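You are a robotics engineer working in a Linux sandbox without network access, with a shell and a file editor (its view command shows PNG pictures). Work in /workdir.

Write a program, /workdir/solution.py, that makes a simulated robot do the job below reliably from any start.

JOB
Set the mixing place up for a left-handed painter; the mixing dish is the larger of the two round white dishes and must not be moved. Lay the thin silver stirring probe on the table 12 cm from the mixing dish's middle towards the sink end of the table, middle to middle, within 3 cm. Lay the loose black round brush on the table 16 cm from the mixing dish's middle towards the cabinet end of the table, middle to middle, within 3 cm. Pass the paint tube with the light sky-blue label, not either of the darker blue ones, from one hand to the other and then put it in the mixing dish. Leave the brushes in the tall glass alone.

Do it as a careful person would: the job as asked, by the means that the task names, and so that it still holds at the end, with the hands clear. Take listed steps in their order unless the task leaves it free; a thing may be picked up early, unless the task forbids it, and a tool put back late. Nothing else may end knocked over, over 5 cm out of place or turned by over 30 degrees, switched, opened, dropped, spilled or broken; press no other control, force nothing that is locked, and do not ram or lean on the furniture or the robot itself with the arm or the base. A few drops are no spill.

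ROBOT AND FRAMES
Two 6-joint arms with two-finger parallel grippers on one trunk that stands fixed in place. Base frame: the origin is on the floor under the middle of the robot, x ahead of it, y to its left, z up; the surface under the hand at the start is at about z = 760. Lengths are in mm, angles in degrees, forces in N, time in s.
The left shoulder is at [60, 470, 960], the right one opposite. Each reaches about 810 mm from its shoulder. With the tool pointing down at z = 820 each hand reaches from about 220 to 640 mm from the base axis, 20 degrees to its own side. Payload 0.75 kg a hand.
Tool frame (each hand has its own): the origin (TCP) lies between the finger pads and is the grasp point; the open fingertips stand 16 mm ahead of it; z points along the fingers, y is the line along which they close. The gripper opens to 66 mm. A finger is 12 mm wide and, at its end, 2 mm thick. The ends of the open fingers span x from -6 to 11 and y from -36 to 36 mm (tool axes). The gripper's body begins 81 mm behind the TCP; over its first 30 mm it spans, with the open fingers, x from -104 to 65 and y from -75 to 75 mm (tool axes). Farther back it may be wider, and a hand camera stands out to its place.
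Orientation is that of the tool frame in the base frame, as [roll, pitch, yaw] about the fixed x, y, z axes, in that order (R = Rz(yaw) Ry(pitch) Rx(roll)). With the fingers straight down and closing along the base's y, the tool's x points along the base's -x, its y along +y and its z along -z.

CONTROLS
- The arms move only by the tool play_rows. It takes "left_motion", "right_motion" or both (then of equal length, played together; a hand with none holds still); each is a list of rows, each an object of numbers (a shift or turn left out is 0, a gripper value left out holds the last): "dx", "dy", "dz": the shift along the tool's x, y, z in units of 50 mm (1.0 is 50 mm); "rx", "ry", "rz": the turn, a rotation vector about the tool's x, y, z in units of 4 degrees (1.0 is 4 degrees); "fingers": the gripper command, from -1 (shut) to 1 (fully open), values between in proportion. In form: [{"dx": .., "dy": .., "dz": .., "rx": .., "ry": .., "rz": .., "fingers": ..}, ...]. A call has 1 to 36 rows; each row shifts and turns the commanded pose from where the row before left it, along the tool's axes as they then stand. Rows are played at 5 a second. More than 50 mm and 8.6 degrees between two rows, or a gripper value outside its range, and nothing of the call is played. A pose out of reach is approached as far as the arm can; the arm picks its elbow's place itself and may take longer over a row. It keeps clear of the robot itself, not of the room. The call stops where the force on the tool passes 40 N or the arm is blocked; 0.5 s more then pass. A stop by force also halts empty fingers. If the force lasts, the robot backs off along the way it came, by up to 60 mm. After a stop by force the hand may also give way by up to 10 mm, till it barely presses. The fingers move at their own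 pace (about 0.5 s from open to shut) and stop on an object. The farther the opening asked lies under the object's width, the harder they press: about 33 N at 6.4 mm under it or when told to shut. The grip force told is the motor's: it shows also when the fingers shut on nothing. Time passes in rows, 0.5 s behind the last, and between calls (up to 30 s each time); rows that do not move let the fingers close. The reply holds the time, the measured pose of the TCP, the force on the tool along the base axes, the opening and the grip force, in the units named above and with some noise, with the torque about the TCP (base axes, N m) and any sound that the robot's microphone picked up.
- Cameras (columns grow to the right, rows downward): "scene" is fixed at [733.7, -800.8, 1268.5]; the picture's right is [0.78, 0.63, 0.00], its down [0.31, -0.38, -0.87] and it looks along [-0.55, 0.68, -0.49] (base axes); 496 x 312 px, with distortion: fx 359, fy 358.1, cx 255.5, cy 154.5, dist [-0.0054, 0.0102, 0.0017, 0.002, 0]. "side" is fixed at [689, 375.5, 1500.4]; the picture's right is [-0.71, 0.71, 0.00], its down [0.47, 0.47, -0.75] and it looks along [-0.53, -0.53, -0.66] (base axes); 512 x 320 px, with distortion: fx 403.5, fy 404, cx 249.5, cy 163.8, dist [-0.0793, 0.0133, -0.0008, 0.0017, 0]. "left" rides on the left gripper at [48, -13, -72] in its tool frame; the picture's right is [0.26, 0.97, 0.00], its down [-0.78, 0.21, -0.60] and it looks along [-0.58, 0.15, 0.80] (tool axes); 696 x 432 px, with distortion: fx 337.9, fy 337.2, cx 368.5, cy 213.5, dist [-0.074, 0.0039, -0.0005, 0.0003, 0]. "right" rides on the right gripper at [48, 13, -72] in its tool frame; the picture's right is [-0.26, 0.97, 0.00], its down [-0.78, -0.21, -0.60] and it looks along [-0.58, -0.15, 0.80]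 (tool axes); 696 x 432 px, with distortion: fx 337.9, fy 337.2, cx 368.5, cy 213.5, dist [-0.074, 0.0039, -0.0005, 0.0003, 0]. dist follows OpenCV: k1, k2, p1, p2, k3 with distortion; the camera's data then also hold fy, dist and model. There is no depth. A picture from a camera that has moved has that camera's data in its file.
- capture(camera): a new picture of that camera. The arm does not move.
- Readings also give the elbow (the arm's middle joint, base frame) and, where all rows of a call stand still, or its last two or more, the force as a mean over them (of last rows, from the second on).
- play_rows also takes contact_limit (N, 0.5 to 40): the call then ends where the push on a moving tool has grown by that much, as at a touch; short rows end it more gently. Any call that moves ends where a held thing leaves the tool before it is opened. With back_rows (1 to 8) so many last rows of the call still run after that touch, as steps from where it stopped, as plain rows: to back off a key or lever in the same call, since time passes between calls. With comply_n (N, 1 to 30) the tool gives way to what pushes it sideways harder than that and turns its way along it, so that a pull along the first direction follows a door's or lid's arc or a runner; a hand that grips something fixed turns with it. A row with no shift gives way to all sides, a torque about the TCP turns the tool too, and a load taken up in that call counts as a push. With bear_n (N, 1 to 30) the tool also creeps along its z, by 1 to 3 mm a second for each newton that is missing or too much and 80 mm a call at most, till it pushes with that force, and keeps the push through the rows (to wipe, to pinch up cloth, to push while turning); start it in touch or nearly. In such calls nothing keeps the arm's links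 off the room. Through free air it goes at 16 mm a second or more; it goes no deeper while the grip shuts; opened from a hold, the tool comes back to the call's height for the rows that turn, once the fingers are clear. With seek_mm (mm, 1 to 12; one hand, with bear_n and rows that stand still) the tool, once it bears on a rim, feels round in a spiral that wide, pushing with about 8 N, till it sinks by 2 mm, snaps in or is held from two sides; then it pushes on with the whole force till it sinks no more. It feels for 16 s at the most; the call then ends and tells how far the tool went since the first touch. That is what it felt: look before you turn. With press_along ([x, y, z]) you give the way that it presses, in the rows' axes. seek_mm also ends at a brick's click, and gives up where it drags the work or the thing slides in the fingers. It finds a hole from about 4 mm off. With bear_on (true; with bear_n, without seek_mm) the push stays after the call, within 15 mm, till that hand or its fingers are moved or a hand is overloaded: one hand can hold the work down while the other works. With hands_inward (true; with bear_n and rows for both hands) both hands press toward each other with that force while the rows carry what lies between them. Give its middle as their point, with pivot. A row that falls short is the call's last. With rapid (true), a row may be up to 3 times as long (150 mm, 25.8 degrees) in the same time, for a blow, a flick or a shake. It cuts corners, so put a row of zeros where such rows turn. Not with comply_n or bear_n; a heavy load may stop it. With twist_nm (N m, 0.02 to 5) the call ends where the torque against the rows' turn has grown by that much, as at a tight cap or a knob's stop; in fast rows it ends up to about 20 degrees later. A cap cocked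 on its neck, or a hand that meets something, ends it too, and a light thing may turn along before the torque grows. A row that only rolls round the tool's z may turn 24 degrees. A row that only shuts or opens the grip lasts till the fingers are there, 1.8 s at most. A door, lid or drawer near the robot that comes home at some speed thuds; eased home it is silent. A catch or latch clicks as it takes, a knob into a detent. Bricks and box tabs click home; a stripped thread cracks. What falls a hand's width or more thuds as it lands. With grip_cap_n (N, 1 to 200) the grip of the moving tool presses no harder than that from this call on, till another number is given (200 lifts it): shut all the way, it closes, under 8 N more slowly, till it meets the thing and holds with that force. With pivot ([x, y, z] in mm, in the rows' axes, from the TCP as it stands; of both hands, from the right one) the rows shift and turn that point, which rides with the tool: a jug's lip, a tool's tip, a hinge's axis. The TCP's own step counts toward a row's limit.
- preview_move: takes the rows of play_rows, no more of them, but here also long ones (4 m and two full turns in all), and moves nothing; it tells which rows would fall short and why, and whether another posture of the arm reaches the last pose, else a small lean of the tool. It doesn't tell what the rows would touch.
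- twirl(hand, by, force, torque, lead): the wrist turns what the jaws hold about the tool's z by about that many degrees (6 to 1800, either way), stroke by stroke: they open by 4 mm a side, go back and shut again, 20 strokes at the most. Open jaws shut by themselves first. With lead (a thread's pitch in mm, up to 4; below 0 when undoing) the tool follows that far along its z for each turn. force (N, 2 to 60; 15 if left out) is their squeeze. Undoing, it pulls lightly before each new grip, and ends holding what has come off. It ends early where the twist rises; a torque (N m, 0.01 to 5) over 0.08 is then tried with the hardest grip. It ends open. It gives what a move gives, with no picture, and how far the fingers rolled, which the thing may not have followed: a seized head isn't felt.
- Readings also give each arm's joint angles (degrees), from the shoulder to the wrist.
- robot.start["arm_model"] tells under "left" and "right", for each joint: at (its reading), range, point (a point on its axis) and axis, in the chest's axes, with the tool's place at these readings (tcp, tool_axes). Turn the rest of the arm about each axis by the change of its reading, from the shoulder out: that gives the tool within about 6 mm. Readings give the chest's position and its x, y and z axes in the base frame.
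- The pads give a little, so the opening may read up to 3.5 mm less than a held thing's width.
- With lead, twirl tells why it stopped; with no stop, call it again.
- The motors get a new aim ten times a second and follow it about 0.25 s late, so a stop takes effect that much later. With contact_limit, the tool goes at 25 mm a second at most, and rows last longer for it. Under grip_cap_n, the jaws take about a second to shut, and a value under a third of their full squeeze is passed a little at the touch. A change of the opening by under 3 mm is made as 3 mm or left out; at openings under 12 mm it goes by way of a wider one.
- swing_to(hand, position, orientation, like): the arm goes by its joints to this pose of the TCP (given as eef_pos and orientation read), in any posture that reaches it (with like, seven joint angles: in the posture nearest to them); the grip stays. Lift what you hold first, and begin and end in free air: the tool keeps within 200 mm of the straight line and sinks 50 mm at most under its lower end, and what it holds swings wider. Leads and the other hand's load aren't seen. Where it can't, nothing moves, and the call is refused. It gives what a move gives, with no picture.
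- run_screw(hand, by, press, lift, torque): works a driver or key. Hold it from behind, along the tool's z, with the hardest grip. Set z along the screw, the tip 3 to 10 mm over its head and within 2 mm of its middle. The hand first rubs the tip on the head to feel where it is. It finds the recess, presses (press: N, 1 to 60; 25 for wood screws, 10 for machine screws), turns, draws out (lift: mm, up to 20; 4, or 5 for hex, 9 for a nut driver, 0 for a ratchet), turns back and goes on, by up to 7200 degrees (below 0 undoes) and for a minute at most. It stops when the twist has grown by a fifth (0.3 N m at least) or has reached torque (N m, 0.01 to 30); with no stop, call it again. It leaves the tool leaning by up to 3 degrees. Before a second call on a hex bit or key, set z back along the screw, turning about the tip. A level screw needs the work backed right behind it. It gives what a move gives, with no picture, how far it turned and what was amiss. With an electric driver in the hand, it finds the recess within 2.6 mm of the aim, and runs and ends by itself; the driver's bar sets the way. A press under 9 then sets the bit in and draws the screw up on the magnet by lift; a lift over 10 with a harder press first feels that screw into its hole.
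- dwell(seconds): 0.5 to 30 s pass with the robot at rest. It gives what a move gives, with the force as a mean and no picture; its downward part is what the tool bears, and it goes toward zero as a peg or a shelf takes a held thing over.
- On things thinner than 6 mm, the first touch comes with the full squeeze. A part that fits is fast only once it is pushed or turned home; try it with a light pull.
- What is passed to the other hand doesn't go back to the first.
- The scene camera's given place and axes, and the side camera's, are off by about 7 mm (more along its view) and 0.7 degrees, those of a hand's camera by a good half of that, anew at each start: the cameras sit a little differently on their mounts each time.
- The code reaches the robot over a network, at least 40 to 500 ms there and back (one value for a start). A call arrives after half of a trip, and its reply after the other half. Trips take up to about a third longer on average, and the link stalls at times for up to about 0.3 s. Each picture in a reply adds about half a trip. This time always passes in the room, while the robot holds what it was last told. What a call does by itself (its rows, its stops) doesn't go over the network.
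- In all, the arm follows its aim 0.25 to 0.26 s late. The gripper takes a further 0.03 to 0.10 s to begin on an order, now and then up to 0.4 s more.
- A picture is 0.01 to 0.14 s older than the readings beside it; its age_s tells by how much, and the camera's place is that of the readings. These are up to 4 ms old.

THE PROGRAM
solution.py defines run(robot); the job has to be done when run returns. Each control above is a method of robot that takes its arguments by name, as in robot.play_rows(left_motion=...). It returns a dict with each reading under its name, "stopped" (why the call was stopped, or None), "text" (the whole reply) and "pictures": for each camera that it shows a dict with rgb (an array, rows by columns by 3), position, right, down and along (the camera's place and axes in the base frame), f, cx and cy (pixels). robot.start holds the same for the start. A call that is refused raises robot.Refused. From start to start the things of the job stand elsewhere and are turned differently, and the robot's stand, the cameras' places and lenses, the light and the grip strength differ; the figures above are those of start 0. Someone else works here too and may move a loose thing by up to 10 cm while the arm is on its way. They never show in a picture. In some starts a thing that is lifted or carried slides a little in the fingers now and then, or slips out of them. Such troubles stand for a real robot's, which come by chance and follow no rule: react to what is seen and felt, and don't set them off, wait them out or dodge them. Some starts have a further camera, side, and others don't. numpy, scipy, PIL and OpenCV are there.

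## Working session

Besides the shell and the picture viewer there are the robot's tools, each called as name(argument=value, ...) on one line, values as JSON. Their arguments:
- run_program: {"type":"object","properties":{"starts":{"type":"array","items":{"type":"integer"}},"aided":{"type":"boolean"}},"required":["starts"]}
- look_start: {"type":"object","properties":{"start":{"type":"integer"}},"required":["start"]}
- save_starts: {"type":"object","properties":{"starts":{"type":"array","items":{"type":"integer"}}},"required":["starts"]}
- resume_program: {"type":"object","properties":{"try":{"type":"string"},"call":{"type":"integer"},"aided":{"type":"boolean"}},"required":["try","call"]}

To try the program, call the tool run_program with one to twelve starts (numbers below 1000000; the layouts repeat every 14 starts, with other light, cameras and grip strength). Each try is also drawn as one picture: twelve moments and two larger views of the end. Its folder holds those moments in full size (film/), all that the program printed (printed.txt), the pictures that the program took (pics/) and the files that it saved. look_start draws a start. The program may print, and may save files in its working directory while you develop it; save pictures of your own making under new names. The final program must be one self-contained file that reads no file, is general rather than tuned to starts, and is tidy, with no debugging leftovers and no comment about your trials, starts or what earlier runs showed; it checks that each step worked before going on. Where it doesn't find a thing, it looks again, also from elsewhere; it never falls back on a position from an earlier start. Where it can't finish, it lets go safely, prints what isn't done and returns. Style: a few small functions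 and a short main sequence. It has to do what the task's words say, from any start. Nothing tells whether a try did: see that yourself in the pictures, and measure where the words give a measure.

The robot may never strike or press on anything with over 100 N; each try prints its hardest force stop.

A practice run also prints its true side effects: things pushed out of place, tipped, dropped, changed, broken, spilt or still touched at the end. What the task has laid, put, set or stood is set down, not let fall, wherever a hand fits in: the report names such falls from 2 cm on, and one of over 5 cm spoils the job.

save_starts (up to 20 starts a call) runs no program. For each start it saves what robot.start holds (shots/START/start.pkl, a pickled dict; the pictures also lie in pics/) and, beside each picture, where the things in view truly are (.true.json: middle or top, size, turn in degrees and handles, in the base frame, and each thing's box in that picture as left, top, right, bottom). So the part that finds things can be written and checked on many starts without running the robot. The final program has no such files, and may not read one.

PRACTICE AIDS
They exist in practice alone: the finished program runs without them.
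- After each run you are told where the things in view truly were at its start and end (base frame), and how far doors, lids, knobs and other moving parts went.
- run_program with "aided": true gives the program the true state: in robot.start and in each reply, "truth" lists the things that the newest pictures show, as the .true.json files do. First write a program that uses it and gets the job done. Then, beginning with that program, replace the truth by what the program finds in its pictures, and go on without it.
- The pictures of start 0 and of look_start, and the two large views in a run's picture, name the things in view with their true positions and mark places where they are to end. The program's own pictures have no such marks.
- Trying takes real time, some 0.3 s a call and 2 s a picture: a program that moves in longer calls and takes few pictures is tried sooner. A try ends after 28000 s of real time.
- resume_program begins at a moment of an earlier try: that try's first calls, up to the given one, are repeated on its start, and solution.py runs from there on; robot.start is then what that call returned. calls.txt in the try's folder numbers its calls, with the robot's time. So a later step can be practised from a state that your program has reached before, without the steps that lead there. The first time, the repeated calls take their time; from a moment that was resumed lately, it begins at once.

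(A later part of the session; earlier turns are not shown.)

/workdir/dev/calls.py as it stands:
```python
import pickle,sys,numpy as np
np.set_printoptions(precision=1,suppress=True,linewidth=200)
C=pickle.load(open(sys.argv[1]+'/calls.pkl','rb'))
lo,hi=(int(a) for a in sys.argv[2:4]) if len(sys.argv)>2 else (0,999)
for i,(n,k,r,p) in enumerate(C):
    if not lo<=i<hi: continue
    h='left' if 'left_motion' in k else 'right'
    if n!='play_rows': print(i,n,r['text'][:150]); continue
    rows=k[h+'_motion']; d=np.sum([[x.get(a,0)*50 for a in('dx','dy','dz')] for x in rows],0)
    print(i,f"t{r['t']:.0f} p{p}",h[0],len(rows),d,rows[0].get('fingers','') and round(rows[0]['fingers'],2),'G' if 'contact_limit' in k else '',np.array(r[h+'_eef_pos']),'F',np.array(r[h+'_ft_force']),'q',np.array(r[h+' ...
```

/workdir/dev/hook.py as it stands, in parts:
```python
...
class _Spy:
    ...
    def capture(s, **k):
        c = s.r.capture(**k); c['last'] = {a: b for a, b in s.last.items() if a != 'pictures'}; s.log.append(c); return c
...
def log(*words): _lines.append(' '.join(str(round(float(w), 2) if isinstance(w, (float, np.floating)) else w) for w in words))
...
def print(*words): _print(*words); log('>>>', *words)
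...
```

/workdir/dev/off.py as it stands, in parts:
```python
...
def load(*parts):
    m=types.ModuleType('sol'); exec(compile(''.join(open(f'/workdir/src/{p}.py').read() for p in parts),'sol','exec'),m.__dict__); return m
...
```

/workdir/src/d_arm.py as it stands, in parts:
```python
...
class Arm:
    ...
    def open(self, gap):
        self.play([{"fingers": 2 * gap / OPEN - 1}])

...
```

run_program(starts=[51,52,49,44,42,53,46,40], aided=true)

```text
start 51: the program ran to its end; ended at 240 s after 170 calls; force stops 0; side effects: none; picture: runs/011_start51/film.png
truly, at the start (base frame, mm): stirring probe middle [471.0, -238.0, 764.0], turned 0.0 degrees; painting table middle [600.0, -500.0, 380.0], turned -90.0 degrees; round brush middle [423.0, -471.0, 764.0], turned 0.0 degrees; cerulean blue tube middle [228.0, -363.0, 768.0], turned 123.0 degrees; mixing dish middle [371.0, -80.0, 773.0], turned -90.0 degrees; cerulean blue tube cap middle [197.0, -383.0, 770.0], turned 123.0 degrees; quinacridone gold half pan middle [548.0, -440.0, 765.0], turned 12.0 degrees; naphthol red half pan middle [558.0, -470.0, 765.0], turned -92.0 degrees; alizarin crimson half pan middle [558.0, -491.0, 765.0], turned -91.0 degrees; quinacridone burnt orange half pan middle [564.0, -425.0, 765.0], turned -55.0 degrees; quinacridone red half pan middle [566.0, -450.0, 765.0], turned -98.0 degrees; ultramarine blue half pan middle [557.0, -518.0, 765.0], turned -84.0 degrees; arylide yellow deep half pan middle [567.0, -383.0, 765.0], turned 4.0 degrees; french ultramarine half pan middle [553.0, -542.0, 765.0], turned -84.0 degrees; quinacridone gold tube middle [534.0, -594.0, 766.0], turned 3.0 degrees; sap green half pan middle [555.0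, -562.0, 765.0], turned -92.0 degrees
truly, at the end (base frame, mm): stirring probe middle [365.0, 46.0, 763.0], turned 1.0 degrees; painting table middle [600.0, -500.0, 380.0], turned -90.0 degrees; round brush middle [372.0, -240.0, 764.0], turned 0.0 degrees; cerulean blue tube middle [373.0, -80.0, 777.0], turned -152.0 degrees; mixing dish middle [371.0, -80.0, 773.0], turned -90.0 degrees; sponge middle [570.0, 397.0, 926.0]; quinacridone gold half pan middle [548.0, -440.0, 765.0], turned 12.0 degrees; arylide yellow deep half pan middle [567.0, -383.0, 765.0], turned 4.0 degrees; quinacridone burnt orange half pan middle [564.0, -425.0, 765.0], turned -55.0 degrees; quinacridone red half pan middle [566.0, -450.0, 765.0], turned -98.0 degrees; naphthol red half pan middle [558.0, -470.0, 765.0], turned -92.0 degrees; alizarin crimson half pan middle [558.0, -491.0, 765.0], turned -91.0 degrees; ultramarine blue half pan middle [557.0, -518.0, 765.0], turned -84.0 degrees; french ultramarine half pan middle [553.0, -542.0, 765.0], turned -84.0 degrees; arylide yellow deep tube middle [624.0, -386.0, 768.0], turned -105.0 degrees; cerulean blue tube cap middle [356.0, -47.0, 779.0], turned -152.0 degrees
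truly, parts that move: mister button slides from 0 (shut) to 6 (open) mm: -0 at the start, -0 to -0 on the way, -0 at the end; fan speed dial turns from 0 (shut) to 120 (open) degrees: 0 at the start, 0 to 0 on the way, 0 at the end; fan vanes turns from 0 (shut) to 180 (open) degrees: 0 at the start, 0 to 0 on the way, 0 at the end
The mixing place is set up.
cpu 44 pics 40 calls 130 t 239.5

start 52: the program ran to its end; ended at 221 s after 164 calls; force stops 0; side effects: none; picture: runs/011_start52/film.png
truly, at the start (base frame, mm): stirring probe middle [335.0, -187.0, 764.0], turned 0.0 degrees; painting table middle [600.0, -500.0, 380.0], turned -90.0 degrees; round brush middle [335.0, -280.0, 764.0], turned 0.0 degrees; cerulean blue tube middle [228.0, -332.0, 768.0], turned 47.0 degrees; mixing dish middle [315.0, 18.0, 773.0], turned -90.0 degrees; quinacridone gold half pan middle [548.0, -440.0, 765.0], turned 12.0 degrees; arylide yellow deep half pan middle [567.0, -383.0, 765.0], turned 4.0 degrees; quinacridone burnt orange half pan middle [564.0, -425.0, 765.0], turned -56.0 degrees; cerulean blue tube cap middle [201.0, -307.0, 770.0], turned 47.0 degrees; quinacridone red half pan middle [566.0, -451.0, 765.0], turned -98.0 degrees; naphthol red half pan middle [558.0, -470.0, 765.0], turned -92.0 degrees; mister button middle [695.0, 190.0, 871.0], slid to -0.0 (shut 0.0, open 6.0); alizarin crimson half pan middle [558.0, -491.0, 765.0], turned -91.0 degrees; mister pump head middle [695.0, 190.0, 813.0], turned -90.0 degrees; ultramarine blue half pan middle [557.0, -518.0, 765.0], turned -84.0 degrees; quinacridone burnt orange tube middle [617.0, -428.0, 768.0], turned -97.0 degrees
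truly, at the end (base frame, mm): stirring probe middle [312.0, 135.0, 763.0], turned -1.0 degrees; painting table middle [600.0, -500.0, 380.0], turned -90.0 degrees; round brush middle [311.0, -145.0, 764.0], turned 45.0 degrees; cerulean blue tube middle [316.0, 17.0, 777.0], turned -154.0 degrees; mixing dish middle [315.0, 18.0, 773.0], turned -90.0 degrees; sponge middle [570.0, 397.0, 926.0]; cerulean blue tube cap middle [299.0, 51.0, 779.0], turned -154.0 degrees; arylide yellow deep half pan middle [567.0, -383.0, 765.0], turned 4.0 degrees; quinacridone gold half pan middle [548.0, -440.0, 765.0], turned 12.0 degrees; quinacridone burnt orange half pan middle [564.0, -425.0, 765.0], turned -56.0 degrees; quinacridone red half pan middle [566.0, -451.0, 765.0], turned -98.0 degrees; naphthol red half pan middle [558.0, -470.0, 765.0], turned -92.0 degrees; alizarin crimson half pan middle [558.0, -491.0, 765.0], turned -91.0 degrees; ultramarine blue half pan middle [557.0, -518.0, 765.0], turned -84.0 degrees
truly, parts that move: mister button slides from 0 (shut) to 6 (open) mm: -0 at the start, -0 to -0 on the way, -0 at the end; fan speed dial turns from 0 (shut) to 120 (open) degrees: 0 at the start, 0 to 0 on the way, 0 at the end; fan vanes turns from 0 (shut) to 180 (open) degrees: 0 at the start, 0 to 0 on the way, 0 at the end
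The mixing place is set up.
cpu 42 pics 40 calls 124 t 220.9

start 49: the program ran to its end; ended at 249 s after 186 calls; force stops 0; side effects: none; picture: runs/011_start49/film.png
truly, at the start (base frame, mm): stirring probe middle [475.0, -252.0, 764.0], turned 0.0 degrees; painting table middle [650.0, -550.0, 380.0], turned -90.0 degrees; round brush middle [355.0, -450.0, 764.0], turned 0.0 degrees; cerulean blue tube middle [259.0, -383.0, 768.0], turned 79.0 degrees; mixing dish middle [464.0, -80.0, 773.0], turned -90.0 degrees; cerulean blue tube cap middle [223.0, -375.0, 770.0], turned 79.0 degrees; quinacridone gold half pan middle [598.0, -490.0, 765.0], turned 12.0 degrees; quinacridone burnt orange half pan middle [614.0, -475.0, 765.0], turned -56.0 degrees; arylide yellow deep half pan middle [617.0, -433.0, 765.0], turned 4.0 degrees; naphthol red half pan middle [608.0, -520.0, 765.0], turned -92.0 degrees; quinacridone red half pan middle [616.0, -501.0, 765.0], turned -98.0 degrees; alizarin crimson half pan middle [608.0, -541.0, 765.0], turned -91.0 degrees; ultramarine blue half pan middle [607.0, -568.0, 765.0], turned -84.0 degrees; french ultramarine half pan middle [603.0, -592.0, 765.0], turned -84.0 degrees; mister button middle [745.0, 140.0, 871.0], slid to -0.0 (shut 0.0, open 6.0); quinacridone gold tube middle [584.0, -644.0, 766.0], turned 3.0 degrees
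truly, at the end (base frame, mm): stirring probe middle [462.0, 44.0, 763.0], turned -180.0 degrees; painting table middle [650.0, -550.0, 380.0], turned -90.0 degrees; round brush middle [467.0, -243.0, 764.0], turned 0.0 degrees; cerulean blue tube middle [463.0, -78.0, 777.0], turned -148.0 degrees; mixing dish middle [461.0, -76.0, 773.0], turned -90.0 degrees; sponge middle [620.0, 347.0, 926.0]; arylide yellow deep half pan middle [617.0, -433.0, 765.0], turned 4.0 degrees; quinacridone gold half pan middle [598.0, -490.0, 765.0], turned 12.0 degrees; quinacridone burnt orange half pan middle [614.0, -475.0, 765.0], turned -56.0 degrees; quinacridone red half pan middle [616.0, -501.0, 765.0], turned -98.0 degrees; naphthol red half pan middle [608.0, -520.0, 765.0], turned -92.0 degrees; arylide yellow deep tube middle [674.0, -437.0, 768.0], turned -105.0 degrees; alizarin crimson half pan middle [608.0, -541.0, 765.0], turned -91.0 degrees; quinacridone burnt orange tube middle [667.0, -478.0, 768.0], turned -97.0 degrees; quinacridone red tube middle [664.0, -500.0, 768.0], turned -97.0 degrees; ultramarine blue half pan middle [607.0, -568.0, 765.0], turned -84.0 degrees
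truly, parts that move: mister button slides from 0 (shut) to 6 (open) mm: -0 at the start, -0 to -0 on the way, -0 at the end
stirring probe: the fingers missed the stirring probe
The mixing place is set up.
cpu 48 pics 44 calls 142 t 249.1

start 44: the program ran to its end; ended at 248 s after 177 calls; force stops 0; side effects: none; picture: runs/011_start44/film.png
truly, at the start (base frame, mm): stirring probe middle [506.0, -148.0, 764.0], turned 0.0 degrees; painting table middle [600.0, -500.0, 380.0], turned -90.0 degrees; round brush middle [384.0, -376.0, 764.0], turned 0.0 degrees; cerulean blue tube middle [390.0, -284.0, 768.0], turned -30.0 degrees; mixing dish middle [321.0, 8.0, 773.0], turned -90.0 degrees; quinacridone gold half pan middle [548.0, -440.0, 765.0], turned 12.0 degrees; quinacridone burnt orange half pan middle [564.0, -425.0, 765.0], turned -56.0 degrees; naphthol red half pan middle [558.0, -470.0, 765.0], turned -92.0 degrees; quinacridone red half pan middle [566.0, -451.0, 765.0], turned -98.0 degrees; arylide yellow deep half pan middle [567.0, -383.0, 765.0], turned 4.0 degrees; cerulean blue tube cap middle [409.0, -252.0, 770.0], turned -30.0 degrees; alizarin crimson half pan middle [558.0, -491.0, 765.0], turned -91.0 degrees; ultramarine blue half pan middle [557.0, -518.0, 765.0], turned -84.0 degrees; french ultramarine half pan middle [553.0, -542.0, 765.0], turned -84.0 degrees; quinacridone red tube middle [614.0, -450.0, 768.0], turned -97.0 degrees; quinacridone burnt orange tube middle [617.0, -428.0, 768.0], turned -97.0 degrees
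truly, at the end (base frame, mm): stirring probe middle [320.0, 127.0, 763.0], turned 0.0 degrees; painting table middle [600.0, -500.0, 380.0], turned -90.0 degrees; round brush middle [318.0, -162.0, 764.0], turned -33.0 degrees; cerulean blue tube middle [320.0, 12.0, 776.0], turned 31.0 degrees; mixing dish middle [321.0, 8.0, 773.0], turned -90.0 degrees; sponge middle [570.0, 397.0, 926.0]; cerulean blue tube cap middle [339.0, -20.0, 773.0], turned 31.0 degrees; arylide yellow deep half pan middle [567.0, -383.0, 765.0], turned 4.0 degrees; quinacridone gold half pan middle [548.0, -440.0, 765.0], turned 12.0 degrees; quinacridone burnt orange half pan middle [564.0, -425.0, 765.0], turned -56.0 degrees; quinacridone red half pan middle [566.0, -451.0, 765.0], turned -98.0 degrees; naphthol red half pan middle [558.0, -470.0, 765.0], turned -92.0 degrees; alizarin crimson half pan middle [558.0, -491.0, 765.0], turned -91.0 degrees; ultramarine blue half pan middle [557.0, -518.0, 765.0], turned -84.0 degrees; arylide yellow deep tube middle [624.0, -387.0, 768.0], turned -105.0 degrees; quinacridone burnt orange tube middle [617.0, -428.0, 768.0], turned -97.0 degrees
truly, parts that move: fan speed dial turns from 0 (shut) to 120 (open) degrees: 0 at the start, 0 to 0 on the way, 0 at the end; mister button slides from 0 (shut) to 6 (open) mm: -0 at the start, -0 to -0 on the way, -0 at the end
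stirring probe: the stirring probe is no longer where it was
The mixing place is set up.
cpu 46 pics 42 calls 135 t 247.6

start 42: the program ran to its end; ended at 273 s after 177 calls; force stops 0; side effects: none; picture: runs/011_start42/film.png
truly, at the start (base frame, mm): stirring probe middle [365.0, -151.0, 764.0], turned 0.0 degrees; painting table middle [600.0, -500.0, 380.0], turned -90.0 degrees; round brush middle [334.0, -480.0, 764.0], turned 0.0 degrees; cerulean blue tube middle [479.0, -298.0, 768.0], turned -102.0 degrees; mixing dish middle [326.0, -37.0, 773.0], turned -90.0 degrees; cerulean blue tube cap middle [515.0, -306.0, 770.0], turned -102.0 degrees; quinacridone gold half pan middle [548.0, -440.0, 765.0], turned 12.0 degrees; arylide yellow deep half pan middle [567.0, -383.0, 765.0], turned 4.0 degrees; quinacridone burnt orange half pan middle [564.0, -425.0, 765.0], turned -55.0 degrees; naphthol red half pan middle [558.0, -470.0, 765.0], turned -92.0 degrees; quinacridone red half pan middle [566.0, -450.0, 765.0], turned -98.0 degrees; alizarin crimson half pan middle [558.0, -491.0, 765.0], turned -91.0 degrees
truly, at the end (base frame, mm): stirring probe middle [325.0, 83.0, 763.0], turned 0.0 degrees; painting table middle [600.0, -500.0, 380.0], turned -90.0 degrees; round brush middle [327.0, -198.0, 764.0], turned 16.0 degrees; cerulean blue tube middle [324.0, -34.0, 776.0], turned 27.0 degrees; mixing dish middle [326.0, -37.0, 773.0], turned -90.0 degrees; cerulean blue tube cap middle [341.0, -67.0, 773.0], turned 27.0 degrees; sponge middle [570.0, 397.0, 926.0]; arylide yellow deep half pan middle [567.0, -383.0, 765.0], turned 4.0 degrees; quinacridone gold half pan middle [548.0, -440.0, 765.0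], turned 12.0 degrees; quinacridone burnt orange half pan middle [564.0, -425.0, 765.0], turned -55.0 degrees; quinacridone red half pan middle [566.0, -450.0, 765.0], turned -98.0 degrees; naphthol red half pan middle [558.0, -470.0, 765.0], turned -92.0 degrees; alizarin crimson half pan middle [558.0, -491.0, 765.0], turned -91.0 degrees; ultramarine blue half pan middle [557.0, -518.0, 765.0], turned -84.0 degrees; arylide yellow deep tube middle [624.0, -386.0, 768.0], turned -105.0 degrees; quinacridone burnt orange tube middle [617.0, -428.0, 768.0], turned -97.0 degrees
truly, parts that move: mister button slides from 0 (shut) to 6 (open) mm: -0 at the start, -0 to -0 on the way, -0 at the end; fan speed dial turns from 0 (shut) to 120 (open) degrees: 0 at the start, 0 to 0 on the way, 0 at the end; fan vanes turns from 0 (shut) to 180 (open) degrees: 0 at the start, 0 to 0 on the way, 0 at the end
stirring probe: the stirring probe is no longer where it was
The mixing place is set up.
cpu 45 pics 42 calls 135 t 272.5

start 53: the program ran to its end; ended at 217 s after 165 calls; force stops 0; side effects: none; picture: runs/011_start53/film.png
truly, at the start (base frame, mm): stirring probe middle [443.0, -167.0, 764.0], turned 0.0 degrees; painting table middle [600.0, -400.0, 380.0], turned -90.0 degrees; round brush middle [350.0, -217.0, 764.0], turned 0.0 degrees; cerulean blue tube middle [249.0, -298.0, 768.0], turned 35.0 degrees; mixing dish middle [435.0, 69.0, 773.0], turned -90.0 degrees; cerulean blue tube cap middle [227.0, -268.0, 770.0], turned 35.0 degrees; arylide yellow deep half pan middle [567.0, -283.0, 765.0], turned 4.0 degrees; quinacridone gold half pan middle [548.0, -340.0, 765.0], turned 12.0 degrees; mister button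 middle [695.0, 290.0, 871.0], slid to -0.0 (shut 0.0, open 6.0); quinacridone burnt orange half pan middle [564.0, -325.0, 765.0], turned -56.0 degrees; mister pump head middle [695.0, 290.0, 813.0], turned -90.0 degrees; quinacridone red half pan middle [566.0, -351.0, 765.0], turned -98.0 degrees; naphthol red half pan middle [558.0, -370.0, 765.0], turned -92.0 degrees; arylide yellow deep tube middle [624.0, -287.0, 768.0], turned -105.0 degrees; flat brush middle [666.0, -100.0, 764.0], turned 88.0 degrees; water mister middle [695.0, 290.0, 808.0], turned -90.0 degrees
truly, at the end (base frame, mm): stirring probe middle [434.0, 192.0, 763.0], turned 0.0 degrees; painting table middle [600.0, -400.0, 380.0], turned -90.0 degrees; round brush middle [433.0, -98.0, 764.0], turned 0.0 degrees; cerulean blue tube middle [438.0, 66.0, 776.0], turned -135.0 degrees; mixing dish middle [435.0, 69.0, 773.0], turned -90.0 degrees; sponge middle [570.0, 497.0, 926.0]; cerulean blue tube cap middle [412.0, 93.0, 773.0], turned -135.0 degrees; mister button middle [695.0, 290.0, 871.0], slid to -0.0 (shut 0.0, open 6.0); mister pump head middle [695.0, 290.0, 813.0], turned -90.0 degrees; quinacridone gold half pan middle [548.0, -340.0, 765.0], turned 12.0 degrees; quinacridone burnt orange half pan middle [564.0, -325.0, 765.0], turned -56.0 degrees; arylide yellow deep half pan middle [567.0, -283.0, 765.0], turned 4.0 degrees; water mister middle [695.0, 290.0, 808.0], turned -90.0 degrees; naphthol red half pan middle [558.0, -370.0, 765.0], turned -92.0 degrees; quinacridone red half pan middle [566.0, -351.0, 765.0], turned -98.0 degrees; alizarin crimson half pan middle [558.0, -391.0, 765.0], turned -91.0 degrees
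truly, parts that move: mister button slides from 0 (shut) to 6 (open) mm: -0 at the start, -0 to -0 on the way, -0 at the end; palette tin lid turns from 0 (shut) to 182 (open) degrees: 182 at the start, 182 to 182 on the way, 182 at the end
The mixing place is set up.
cpu 43 pics 40 calls 125 t 217.3

start 46: the program ran to its end; ended at 301 s after 205 calls; force stops 0; side effects: none; picture: runs/011_start46/film.png
truly, at the start (base frame, mm): stirring probe middle [411.0, -276.0, 764.0], turned 0.0 degrees; painting table middle [600.0, -500.0, 380.0], turned -90.0 degrees; round brush middle [372.0, -516.0, 764.0], turned 0.0 degrees; cerulean blue tube middle [375.0, -444.0, 768.0], turned 176.0 degrees; mixing dish middle [476.0, 36.0, 773.0], turned -90.0 degrees; cerulean blue tube cap middle [372.0, -481.0, 770.0], turned 176.0 degrees; arylide yellow deep half pan middle [567.0, -383.0, 765.0], turned 4.0 degrees; quinacridone gold half pan middle [548.0, -440.0, 765.0], turned 12.0 degrees; quinacridone burnt orange half pan middle [564.0, -425.0, 765.0], turned -56.0 degrees; quinacridone red half pan middle [566.0, -451.0, 765.0], turned -98.0 degrees; naphthol red half pan middle [558.0, -470.0, 765.0], turned -92.0 degrees; alizarin crimson half pan middle [558.0, -491.0, 765.0], turned -91.0 degrees; arylide yellow deep tube middle [624.0, -387.0, 768.0], turned -105.0 degrees; quinacridone burnt orange tube middle [617.0, -428.0, 768.0], turned -97.0 degrees; quinacridone red tube middle [614.0, -450.0, 768.0], turned -97.0 degrees; ultramarine blue half pan middle [557.0, -518.0, 765.0], turned -84.0 degrees
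truly, at the end (base frame, mm): stirring probe middle [477.0, 158.0, 763.0], turned -1.0 degrees; painting table middle [600.0, -500.0, 380.0], turned -90.0 degrees; round brush middle [476.0, -123.0, 764.0], turned -1.0 degrees; cerulean blue tube middle [472.0, 38.0, 776.0], turned 42.0 degrees; mixing dish middle [476.0, 36.0, 773.0], turned -90.0 degrees; sponge middle [570.0, 397.0, 926.0]; mister button middle [695.0, 190.0, 871.0], slid to -0.0 (shut 0.0, open 6.0); mister pump head middle [695.0, 190.0, 813.0], turned -90.0 degrees; arylide yellow deep half pan middle [567.0, -383.0, 765.0], turned 4.0 degrees; quinacridone gold half pan middle [548.0, -440.0, 765.0], turned 12.0 degrees; quinacridone burnt orange half pan middle [564.0, -425.0, 765.0], turned -56.0 degrees; water mister middle [695.0, 190.0, 808.0], turned -90.0 degrees; quinacridone red half pan middle [566.0, -451.0, 765.0], turned -98.0 degrees; arylide yellow deep tube middle [624.0, -387.0, 768.0], turned -105.0 degrees; naphthol red half pan middle [558.0, -470.0, 765.0], turned -92.0 degrees; quinacridone burnt orange tube middle [617.0, -428.0, 768.0], turned -97.0 degrees
truly, parts that move: mister button slides from 0 (shut) to 6 (open) mm: -0 at the start, -0 to -0 on the way, -0 at the end; fan speed dial turns from 0 (shut) to 120 (open) degrees: 0 at the start, 0 to 0 on the way, 0 at the end
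round brush: something lies where the round brush should go
The mixing place is set up.
cpu 47 pics 46 calls 159 t 300.8

start 40: the program ran to its end; ended at 274 s after 168 calls; force stops 0; side effects: none; picture: runs/011_start40/film.png
truly, at the start (base frame, mm): stirring probe middle [422.0, -149.0, 764.0], turned 0.0 degrees; painting table middle [600.0, -450.0, 380.0], turned -90.0 degrees; round brush middle [315.0, -251.0, 764.0], turned 0.0 degrees; cerulean blue tube middle [287.0, -193.0, 768.0], turned 157.0 degrees; mixing dish middle [418.0, 53.0, 773.0], turned -90.0 degrees; cerulean blue tube cap middle [272.0, -228.0, 770.0], turned 157.0 degrees; arylide yellow deep half pan middle [567.0, -333.0, 765.0], turned 4.0 degrees; quinacridone gold half pan middle [548.0, -390.0, 765.0], turned 12.0 degrees; mister button middle [695.0, 240.0, 871.0], slid to -0.0 (shut 0.0, open 6.0); quinacridone burnt orange half pan middle [564.0, -375.0, 765.0], turned -56.0 degrees; mister pump head middle [695.0, 240.0, 813.0], turned -90.0 degrees; quinacridone red half pan middle [566.0, -401.0, 765.0], turned -98.0 degrees; naphthol red half pan middle [558.0, -420.0, 765.0], turned -92.0 degrees; water mister middle [695.0, 240.0, 808.0], turned -90.0 degrees; alizarin crimson half pan middle [558.0, -441.0, 765.0], turned -91.0 degrees; flat brush middle [666.0, -150.0, 764.0], turned 88.0 degrees
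truly, at the end (base frame, mm): stirring probe middle [418.0, 176.0, 763.0], turned 0.0 degrees; painting table middle [600.0, -450.0, 380.0], turned -90.0 degrees; round brush middle [418.0, -116.0, 764.0], turned -2.0 degrees; cerulean blue tube middle [419.0, 53.0, 777.0], turned 42.0 degrees; mixing dish middle [419.0, 51.0, 773.0], turned -90.0 degrees; sponge middle [570.0, 447.0, 926.0]; mister button middle [695.0, 240.0, 871.0], slid to -0.0 (shut 0.0, open 6.0); arylide yellow deep half pan middle [567.0, -333.0, 765.0], turned 4.0 degrees; quinacridone gold half pan middle [548.0, -390.0, 765.0], turned 12.0 degrees; quinacridone burnt orange half pan middle [564.0, -375.0, 765.0], turned -56.0 degrees; mister pump head middle [695.0, 240.0, 813.0], turned -90.0 degrees; quinacridone red half pan middle [566.0, -401.0, 765.0], turned -98.0 degrees; naphthol red half pan middle [558.0, -420.0, 765.0], turned -92.0 degrees; cerulean blue tube cap middle [444.0, 26.0, 778.0], turned 42.0 degrees; alizarin crimson half pan middle [558.0, -441.0, 765.0], turned -91.0 degrees; water mister middle [695.0, 240.0, 808.0], turned -90.0 degrees
truly, parts that move: mister button slides from 0 (shut) to 6 (open) mm: -0 at the start, -0 to -0 on the way, -0 at the end
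The mixing place is set up.
cpu 39 pics 40 calls 128 t 274.2
```

```bash
cd /workdir && cat > dev/track.py <<'E'
import pickle,sys,numpy as np
np.set_printoptions(precision=0,suppress=True,linewidth=200)
N={'mixing dish':'D','stirring probe':'P','round brush':'B','cerulean blue tube':'T'}
for d in sys.argv[1:]:
    L=pickle.load(open(d+'/log.pkl','rb')); last={}; print('==',d)
    for i,r in enumerate(L):
        out=[]
        for t in r.get('truth',[]):
            if t['name'] in N:
                v=np.r_[t['centre'],t['yaw'],t['tilt']]; k=N[t['name']]
                if k not in last or np.abs(v-last[k])[:3].max()>(0.5 if k=='D' else 1.5): out.append(f"{k}{v.astype(int).tolist()}"); last[k]=v
        if out:
            l=r.get('last',r); print(i,list(r['pictures'])[0][0],f"t{l['t']:.0f} g{l['left_finger_gap']:.0f}/{l['right_finger_gap']:.0f}",*out)
E
python dev/track.py runs/011_start{49,40,46,42,44}; cat runs/011_start49/log.txt | grep -v "^locate\|^== \|eased\|^survey" | cut -c1-150
```

```text
== runs/011_start49
0 s t0 g66/66 P[475, -252, 764, 0, 0] B[355, -450, 764, 0, 1] T[259, -383, 768, 79, 86] D[464, -80, 773, -90, 0]
12 r t46 g66/5 P[475, -255, 836, 0, 0]
13 r t52 g66/5 P[333, 3, 801, 61, 2]
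15 r t64 g66/66 P[329, 1, 763, 60, 30]
17 r t86 g66/66 P[296, -92, 763, 60, 30]
21 l t109 g5/66 P[299, -94, 838, 59, 60]
22 l t115 g5/66 P[465, 41, 795, -179, 59]
24 l t126 g66/66 P[462, 44, 763, -180, 30]
27 r t145 g66/6 B[355, -452, 837, 0, 4]
28 r t148 g66/6 B[471, -240, 801, 1, 4]
30 r t160 g66/66 B[467, -243, 764, 0, 1]
33 r t174 g66/23 T[259, -383, 842, 78, 85]
34 r t179 g66/23 T[332, -49, 922, 0, 20]
36 l t189 g66/23 T[333, -47, 922, 0, 20]
38 l t209 g18/66 T[332, -46, 857, -154, 93]
39 l t213 g18/66 T[467, -83, 824, -146, 95]
41 r t227 g66/66 T[463, -78, 777, -148, 90] D[461, -76, 773, -90, 0]
== runs/011_start40
0 s t0 g66/66 P[422, -149, 764, 0, 0] B[315, -251, 764, 0, 1] T[287, -193, 768, 157, 86] D[418, 53, 773, -90, 0]
12 r t62 g66/5 P[421, -151, 839, 0, 0]
13 r t68 g66/5 P[309, -17, 799, 0, 0]
15 r t84 g66/66 P[309, -19, 763, -1, 30]
17 l t104 g6/66 P[309, -17, 835, -1, 27]
18 l t110 g6/66 P[420, 175, 797, 1, 27]
20 l t125 g66/66 P[418, 176, 763, 0, 30]
23 r t149 g66/7 B[314, -251, 837, 0, 4]
24 r t154 g66/7 B[418, -107, 799, 0, 4]
26 r t169 g66/66 B[418, -116, 764, -2, 114]
29 r t190 g66/19 T[289, -193, 841, 159, 87]
30 r t197 g66/19 T[329, -48, 925, 173, 165]
31 l t204 g66/19 T[329, -49, 923, 173, 165]
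34 l t228 g21/66 T[334, -44, 847, 28, 95]
35 l t233 g21/66 T[421, 58, 812, 41, 93]
37 l t250 g66/66 T[419, 53, 777, 42, 88] D[419, 51, 773, -90, 0]
== runs/011_start46
0 s t0 g66/66 P[411, -276, 764, 0, 0] B[372, -516, 764, 0, 1] T[375, -444, 768, 176, 86] D[476, 36, 773, -90, 0]
12 r t53 g66/5 P[409, -279, 838, 0, 1]
13 r t59 g66/5 P[330, -1, 798, -1, 1]
15 r t76 g66/66 P[332, -4, 763, -1, 30]
17 l t96 g5/66 P[333, -2, 832, -3, 3]
18 l t101 g5/66 P[478, 158, 792, -1, 3]
20 l t115 g66/66 P[477, 158, 763, -1, 30]
23 r t137 g66/7 B[372, -517, 838, -1, 18]
24 r t142 g66/7 B[474, -125, 803, -1, 18]
26 r t156 g66/7 B[488, -217, 795, -1, 18]
27 r t167 g66/66 B[491, -211, 764, -1, 18]
29 r t183 g66/6 B[491, -214, 837, -2, 10]
30 r t188 g66/6 B[477, -120, 800, -1, 13]
32 r t203 g66/66 B[476, -123, 764, -1, 18]
35 r t222 g66/19 T[372, -442, 841, 175, 87]
36 r t228 g66/18 T[375, -50, 927, 180, 164]
39 l t243 g66/18 T[375, -48, 927, -180, 164]
40 l t256 g17/66 T[368, -43, 852, 32, 96]
41 l t261 g17/66 T[472, 42, 821, 44, 94]
43 l t276 g66/66 T[472, 38, 776, 42, 95]
== runs/011_start42
0 s t0 g66/66 P[365, -151, 764, 0, 0] B[334, -480, 764, 0, 1] T[479, -298, 768, -102, 86] D[326, -37, 773, -90, 0]
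11 r t44 g66/66 P[335, -193, 763, 0, 150]
14 r t65 g66/6 P[334, -192, 836, 1, 152]
15 r t71 g66/6 P[274, 45, 798, 61, 152]
17 l t90 g66/66 P[274, 41, 763, 60, 150]
19 l t104 g6/66 P[275, 39, 839, 61, 149]
20 l t109 g6/66 P[326, 81, 799, 0, 149]
22 l t127 g66/66 P[325, 83, 763, 0, 150]
25 r t150 g66/6 B[334, -478, 837, 0, 6]
26 r t154 g66/6 B[330, -196, 799, 16, 5]
28 r t168 g66/66 B[327, -198, 764, 16, 14]
31 r t187 g66/18 T[476, -295, 837, -101, 87]
32 r t194 g66/18 T[455, -39, 930, -180, 164]
33 l t201 g66/18 T[454, -40, 928, -180, 164]
35 l t209 g66/18 T[454, -40, 926, -180, 164]
36 l t225 g19/66 T[452, -40, 850, 38, 96]
37 l t231 g19/66 T[323, -30, 820, 28, 94]
39 r t250 g66/66 T[324, -34, 776, 27, 95]
== runs/011_start44
0 s t0 g66/66 P[506, -148, 764, 0, 0] B[384, -376, 764, 0, 1] T[390, -284, 768, -30, 86] D[321, 8, 773, -90, 0]
11 r t40 g66/66 P[560, -101, 763, -1, 151]
12 r t44 g66/66 P[576, -87, 763, 1, 150]
14 r t60 g66/6 P[577, -83, 839, 1, 151]
15 r t66 g66/6 P[307, -79, 796, -15, 150]
17 r t78 g66/66 P[309, -81, 763, -15, 150]
19 l t100 g6/66 P[309, -80, 834, -15, 152]
20 l t104 g6/66 P[318, 134, 787, 0, 151]
22 l t116 g66/66 P[320, 127, 763, 0, 150]
25 r t136 g66/6 B[382, -376, 838, 0, 3]
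26 r t140 g66/6 B[325, -153, 799, -30, 3]
28 r t152 g66/66 B[318, -162, 764, -33, 134]
31 r t168 g66/18 T[389, -285, 840, -30, 87]
32 r t176 g66/18 T[410, -84, 930, 178, 165]
33 l t182 g66/18 T[410, -84, 928, 178, 165]
36 l t204 g19/66 T[407, -83, 860, 33, 95]
37 l t208 g19/66 T[317, 14, 824, 30, 93]
39 l t221 g66/66 T[320, 12, 776, 31, 95]
mount left [-5.7  3.6  7.2]
mount right [-0.9  1.  -2.5]
pick right stirring probe (-10, 0, 0, 0) 0.0
close [-1.9  0. ] -0.0 0.15 0.75
   approach right [ 0.7 -0.8  3.1] [ 1.2  1.9 14.1]
gap 5.2 25.2
gap right 5.2
carry right [330.   0.] 60 0 6.29
gap right 5.2
dish left [461.6 -82.4] 0.23 1.0
   approach right [ 0.3 -1.2  1.1] [-0.6 -2.3  5.9]
pick left stirring probe (-10, 180, 0, 0) 0.31
close [-0.4 -2.6] 0.89 0.37 0.71
stopped left stopped in row 6 (left hand): the force on the tool changed by as much as was asked; the commanded pose now lies on the row's line, as fa
   approach left [-0.3  0.3  3.1] [  7.9 -15.6   2.2]
gap 0.0 19.6
>>> stirring probe: the fingers missed the stirring probe
  find None [(0.06, 0.73), (0.21, 0.8), (0.21, 0.8), (0.06, 0.73), (0.24, 0.66), (0.06, 0.73)]
  find None [(0.06, 0.74), (0.22, 0.8), (0.22, 0.8), (0.06, 0.74), (0.23, 0.68), (0.06, 0.74)]
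  find (array([296.2, -93.6]), 60) [(0.1, 1.0), (0.22, 1.0), (0.3, 1.0), (0.1, 1.0), (0.1, 1.0), (0.22, 1.0)]
pick left stirring probe (-10, 180, 24, 0) 10.61
close [ 0.3 -1.9] -1.65 0.31 0.61
   approach left [0.2 0.  2. ] [ 6.3 -9.2  8.2]
gap 5.2 24.9
gap left 5.2
carry left [461.6  37.6] -180 0 4.0
gap left 5.2
dish right [462.6 -84.4] 0.13 1.0
   approach left [-0.9  1.1  0.6] [-1.1  0.3  7.3]
pick right round brush (5, 0, 0, 0) 0.0
close [1.  0.1] -0.22 0.1 0.7
stopped right stopped in row 6 (right hand): the force on the tool changed by as much as was asked; the commanded pose now lies on the row's line, as 
   approach right [-1.6 -0.3  2.8] [-3.3  0.6  2.7]
gap 6.4 24.5
gap right 6.4
carry right [ 462.6 -244.4] 0 0 0.0
gap right 6.4
dish left [462.2 -82.8] 0.24 1.0
   approach right [ 0.1 -0.7 -0.4] [4.  3.3 9.6]
pick right sky-blue tube (-18, 180, 0, 0) 0.5
close [-1.4  0.8] -0.79 0.1 0.63
   approach right [ 0.2  0.4 -0.5] [ 2.8  1.8 15.2]
gap 22.6 25.6
gap right 22.6
meeting 330 -50 0 24 39 (-18, 180, 0, 0)
gap right 22.6
held [330.7 -51.6 924.3] [0.  0.4 0.9]
   approach left [-0.2 -1.1  0.6] [-8.6 13.2  4.2]
gap left 18.0
gap left 18.0
carry left [462.2 -82.8] -233.97 0 0.0
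gap left 18.0
dish right [461.4 -85.2] 0.4 1.0
   approach left [-0.5  1.9 -0.7] [ 3.1 -5.3  4.8]
goes [3, 1, 1]
goes [0, 0, 0]
>>> The mixing place is set up.
>>> cpu 48 pics 44 calls 142 t 249.1
```

```bash
cd /workdir && python dev/calls.py runs/011_start49 112 128; grep -n "" runs/011_start49/calls.txt | sed -n 150,170p | cut -c1-140;  ls runs/011_start49/pics | grep png | tail -12 | tr '\n' ' '; python dev/calls.py runs/011_start46 84 96; grep -A8 "carry right \[ 47" runs/011_start46/log.txt | cut -c1-200 | head -12
```

```text
112 t186 p35 l 26 [-48.8 -34.7 260.1]   [321.3  64.  961.9] F [ 2.9 -0.4  5.7] q [ 15.4 119.7  54. ] 66.1 
113 t188 p36 l 2 [-1.9  0.5 53.3]   [313.6  17.4 938.2] F [-8.4 11.1  3. ] q [ 22.  114.8  49.8] 66.1 
114 t189 p36 l 1 [ 7.1 -3.9  1.4]   [318.   12.6 942.8] F [-7.1  9.7  1.6] q [ 22.2 113.4  49.2] 66.1 
115 t191 p37 l 3 [ 2.3 -0.4 30.5]   [317.3 -16.6 937.8] F [-8.1 11.9  4. ] q [ 25.8 108.5  47.1] 66.1 
116 t193 p37 l 6 [-0.8 -0.5 29. ]  G [316.2 -44.5 929.2] F [-8.6 13.2  4.2] q [ 29.7 103.4  45. ] 66.1 
117 t193 p37 l 1 [ 0.   0.  -1.1]   [316.3 -44.7 929.3] F [-8.  12.6  3.6] q [ 29.7 103.3  45. ] 66.1 
118 t195 p38 l 1 [0 0 0] -1.0  [316.5 -44.7 928.8] F [-7.3 10.3  1.6] q [ 29.8 103.2  44.8] 17.7 
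119 t197 p38 r 1 [0 0 0] 1.0  [321.1 -60.3 900.4] F [-2.1 -3.3  1.4] q [ 20.7 119.8  45.7] 66.1 
120 t198 p38 r 4 [ -3.   -1.3 -69.9]   [ 321.7 -121.9  917.5] F [12.5  9.2 -9.2] q [ 13.5 127.2  51.4] 66.1 
121 t204 p38 r 25 [ -11.6  -72.1 -212.6]   [ 422.  -354.5  977.5] F [-0.2  1.4 -9.4] q [  4.3 102.3  72.3] 66.1 
122 t209 p38 l 22 [-12.7  27.   33.9]   [318.4 -35.1 854.5] F [  9.2 -15.5   0. ] q [30.4 95.1 17.7] 18.0 
123 t211 p39 l 4 [-68.8  95.7  69.4]   [446.7 -76.7 864. ] F [-13.3  19.7   1.7] q [47.  63.2 29.9] 18.0 
124 t212 p39 l 1 [13.8  3.9 14. ]   [449.5 -72.7 844.8] F [-12.9  19.2   2. ] q [49.  62.7 30.1] 18.0 
125 t213 p39 l 2 [16.8 -1.5 21.3]   [451.7 -74.6 821.7] F [-1.1  3.   5.7] q [51.5 62.6 27.1] 18.0 
126 t215 p41 l 1 [ 7.8 -1.7  5.2]   [451.6 -74.7 814.4] F [ 2.2 -4.5  4.7] q [52.1 63.1 25.8] 18.0 
127 t217 p41 l 6 [20.9 -2.9 21.2]  G [448.  -71.3 784.2] F [ 3.1 -5.3  4.8] q [54.6 64.3 22.6] 18.0 
150:150 188.7 s play_rows
151:151 188.8 s capture
152:152 190.9 s play_rows
153:153 192.7 s play_rows
154:154 193.4 s play_rows
155:155 193.5 s capture
156:156 194.7 s play_rows
157:157 196.6 s play_rows
158:158 198.2 s play_rows
159:159 203.9 s play_rows
160:160 208.9 s play_rows
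161:161 209.0 s capture
162:162 211.1 s play_rows
163:163 211.9 s play_rows
164:164 212.9 s play_rows
165:165 212.9 s capture
166:166 213.1 s capture
167:167 215.1 s play_rows
168:168 216.8 s play_rows
169:169 217.6 s play_rows
170:170 218.6 s play_rows
167_right.png 171_right.png 174_left.png 177_left.png 181_left.png 189_left.png 193_left.png 194_right.png 206_right.png 210_left.png 213_right.png 215_right.png 84 t159 p27 r 6 [-0.2  1.4 27. ]  G [ 514.6 -212.8  782.1] F [2.5 1.  4.8] q [46.3 72.1 61.5] 7.0 
85 t160 p27 r 1 [-0.1  0.  -5.5]   [ 513.3 -213.3  780.2] F [3.2 1.7 0.9] q [46.4 72.2 61.7] 7.0 
86 t161 p27 r 1 [0 0 0] -0.42  [ 512.3 -212.7  779.6] F [7.3 4.3 1.9] q [46.4 72.3 61.7] 18.8 
87 t163 p27 r 3 [  2.1   1.9 -70.9]   [ 506.9 -216.2  830. ] F [ 0.  -0.5 -7.8] q [42.  70.2 70.4] 18.8 
88 t164 p27 r 1 [ -3.6   4.1 -20.7]   [ 512.4 -212.6  850.7] F [-0.2 -0.3 -8.1] q [40.3 69.2 71. ] 18.8 
89 t165 p27 r 1 [0 0 0] 1.0  [ 512.7 -212.2  851.9] F [ 3.2  1.4 -6.5] q [40.2 69.1 71.2] 66.1 
90 t166 p27 r 1 [ 0.3  0.1 -8.6]   [ 511.8 -212.7  859.8] F [-0.1 -0.9 -8.5] q [39.4 68.9 72.1] 66.1 
91 t167 p27 r 3 [ 69.6  13.  -70.1]   [ 454.7 -196.8  944.3] F [-4.6 -3.7 -7.5] q [ 39.1  55.4 102. ] 66.1 
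92 preview_move every row is in reach
93 t171 p28 r 3 [-63.9 -14.7  74.3]   [ 496.5 -210.3  856.4] F [18.5 10.3 -2.8] q [37.8 72.7 70.8] 66.1 
94 t172 p28 r 1 [-2.9 -4.9 35. ]   [ 502.7 -212.5  841.6] F [3.3 2.9 4.6] q [37.7 75.7 64.8] 66.1 
95 t173 p28 r 1 [ 5.1 -3.4 20.3]   [ 498.3 -215.2  821.1] F [2.8 2.3 5.8] q [39.8 76.3 64.1] 66.1 
carry right [ 472.  -123.8] 0 0 1.0
gap right 7.0
dish left [472.2  39. ] 0.07 1.0
stopped right stopped in row 3 (right hand): the force on the tool changed by as much as was asked; the commanded pose now lies on the row's line, as far along as the tool got [ 490.7 -125.7  794.9]
   approach right [-2.8 -1.9 16.9] [-10.6  -7.7  -2.2]
   approach right [ 3.7  4.1 16.1] [4.4 3.6 4.8]
   eased [ 2.5  3.3 15.8] [-0.5  0.   0.1]
>>> round brush: something lies where the round brush should go
carry right [ 490. -210.] 0 0 4.48
--
carry right [ 472.2 -121. ] 0 0 0.0
gap right 6.4
```

```bash
cd /workdir && cp solution.py /tmp/sol_011.py && cat > solution.py <<'E'
import numpy as np
from scipy.spatial.transform import Rotation
def run(robot):
    def show(tag, r):
        c = robot.capture(camera='right'); T = {t['name']: t for t in c['truth']}
        print(tag, r['left_eef_pos'], r['left_ft_force'], [(T[n]['centre'], T[n]['tilt']) for n in ('mixing dish', 'cerulean blue tube') if n in T])
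    r = robot.start; show('start', r)
    def go(r, v, n=1, **k):
        d = np.array(v) @ Rotation.from_euler('xyz', r['left_orientation'], degrees=True).as_matrix() / 50 / n
        return robot.play_rows(left_motion=[dict(dx=d[0], dy=d[1], dz=d[2])] * n, **k)
    for s in (10, 5, 5, 5, 5):
        r = go(r, [0, 0, -s], contact_limit=18); show('down', r)
    robot.capture(camera='scene'); robot.capture(camera='left')
    r = robot.play_rows(left_motion=[dict(fingers=2 * 30 / 66 - 1)]); show('open', r)
    for s in (20, 20, 20):
        r = go(r, [0, 0, s]); show('up', r)
E
```

```text
(no output)
```

resume_program(try="011_start49", call=167, aided=true)

```text
start 49: the program ran to its end; ended at 224 s after 21 calls; force stops 0; side effects: none; picture: runs/012_start49/film.png
truly, at the start (base frame, mm): stirring probe middle [475.0, -252.0, 764.0], turned 0.0 degrees; painting table middle [650.0, -550.0, 380.0], turned -90.0 degrees; round brush middle [355.0, -450.0, 764.0], turned 0.0 degrees; cerulean blue tube middle [259.0, -383.0, 768.0], turned 79.0 degrees; mixing dish middle [464.0, -80.0, 773.0], turned -90.0 degrees; cerulean blue tube cap middle [223.0, -375.0, 770.0], turned 79.0 degrees; quinacridone gold half pan middle [598.0, -490.0, 765.0], turned 12.0 degrees; quinacridone burnt orange half pan middle [614.0, -475.0, 765.0], turned -56.0 degrees; arylide yellow deep half pan middle [617.0, -433.0, 765.0], turned 4.0 degrees; naphthol red half pan middle [608.0, -520.0, 765.0], turned -92.0 degrees; quinacridone red half pan middle [616.0, -501.0, 765.0], turned -98.0 degrees; alizarin crimson half pan middle [608.0, -541.0, 765.0], turned -91.0 degrees; ultramarine blue half pan middle [607.0, -568.0, 765.0], turned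 -84.0 degrees; french ultramarine half pan middle [603.0, -592.0, 765.0], turned -84.0 degrees; mister button middle [745.0, 140.0, 871.0], slid to -0.0 (shut 0.0, open 6.0); quinacridone gold tube middle [584.0, -644.0, 766.0], turned 3.0 degrees
truly, at the end (base frame, mm): stirring probe middle [462.0, 44.0, 763.0], turned -180.0 degrees; painting table middle [650.0, -550.0, 380.0], turned -90.0 degrees; round brush middle [467.0, -243.0, 764.0], turned 0.0 degrees; cerulean blue tube middle [466.0, -80.0, 776.0], turned -146.0 degrees; mixing dish middle [463.0, -78.0, 773.0], turned -89.0 degrees; cerulean blue tube cap middle [445.0, -49.0, 773.0], turned -146.0 degrees; arylide yellow deep half pan middle [617.0, -433.0, 765.0], turned 4.0 degrees; quinacridone gold half pan middle [598.0, -490.0, 765.0], turned 12.0 degrees; quinacridone burnt orange half pan middle [614.0, -475.0, 765.0], turned -56.0 degrees; flat brush middle [716.0, -250.0, 764.0], turned 88.0 degrees; quinacridone red half pan middle [616.0, -501.0, 765.0], turned -98.0 degrees; naphthol red half pan middle [608.0, -520.0, 765.0], turned -92.0 degrees; alizarin crimson half pan middle [608.0, -541.0, 765.0], turned -91.0 degrees; arylide yellow deep tube middle [674.0, -437.0, 768.0], turned -105.0 degrees; quinacridone burnt orange tube middle [667.0, -478.0, 768.0], turned -97.0 degrees; quinacridone red tube middle [664.0, -500.0, 768.0], turned -97.0 degrees
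truly, parts that move: mister button slides from 0 (shut) to 6 (open) mm: -0 at the start, -0 to -0 on the way, -0 at the end
start [451.6, -74.5, 814.5] [2.4, -5.6, 4.9] [([464.0, -80.0, 773.0], 0), ([467.0, -83.0, 817.0], 95)]
down [450.8, -74.2, 803.5] [2.7, -4.1, 5.1] [([464.0, -80.0, 773.0], 0), ([467.0, -83.0, 806.0], 95)]
down [450.8, -73.9, 798.9] [2.8, -5.7, 5.5] [([464.0, -80.0, 773.0], 0), ([467.0, -83.0, 801.0], 95)]
down [450.7, -74.0, 793.4] [3.5, -4.1, 4.7] [([464.0, -80.0, 773.0], 0), ([467.0, -83.0, 796.0], 95)]
down [450.3, -73.2, 786.3] [-1.7, 1.9, 6.2] [([464.0, -80.0, 773.0], 0), ([466.0, -82.0, 788.0], 94)]
down [449.9, -72.9, 780.8] [-2.5, 3.1, 5.4] [([464.0, -80.0, 773.0], 0), ([466.0, -81.0, 783.0], 94)]
open [449.8, -72.9, 780.4] [-2.9, 3.8, 5.0] [([464.0, -80.0, 773.0], 0), ([467.0, -82.0, 776.0], 95)]
up [448.3, -70.8, 780.1] [13.9, -20.5, -7.9] [([463.0, -79.0, 773.0], 0), ([466.0, -81.0, 776.0], 95)]
up [446.3, -68.5, 792.8] [11.6, -17.4, -8.8] [([463.0, -78.0, 773.0], 0), ([466.0, -80.0, 776.0], 95)]
up [446.5, -68.4, 814.5] [13.3, -18.9, -6.8] [([463.0, -78.0, 773.0], 0), ([466.0, -80.0, 776.0], 95)]
```

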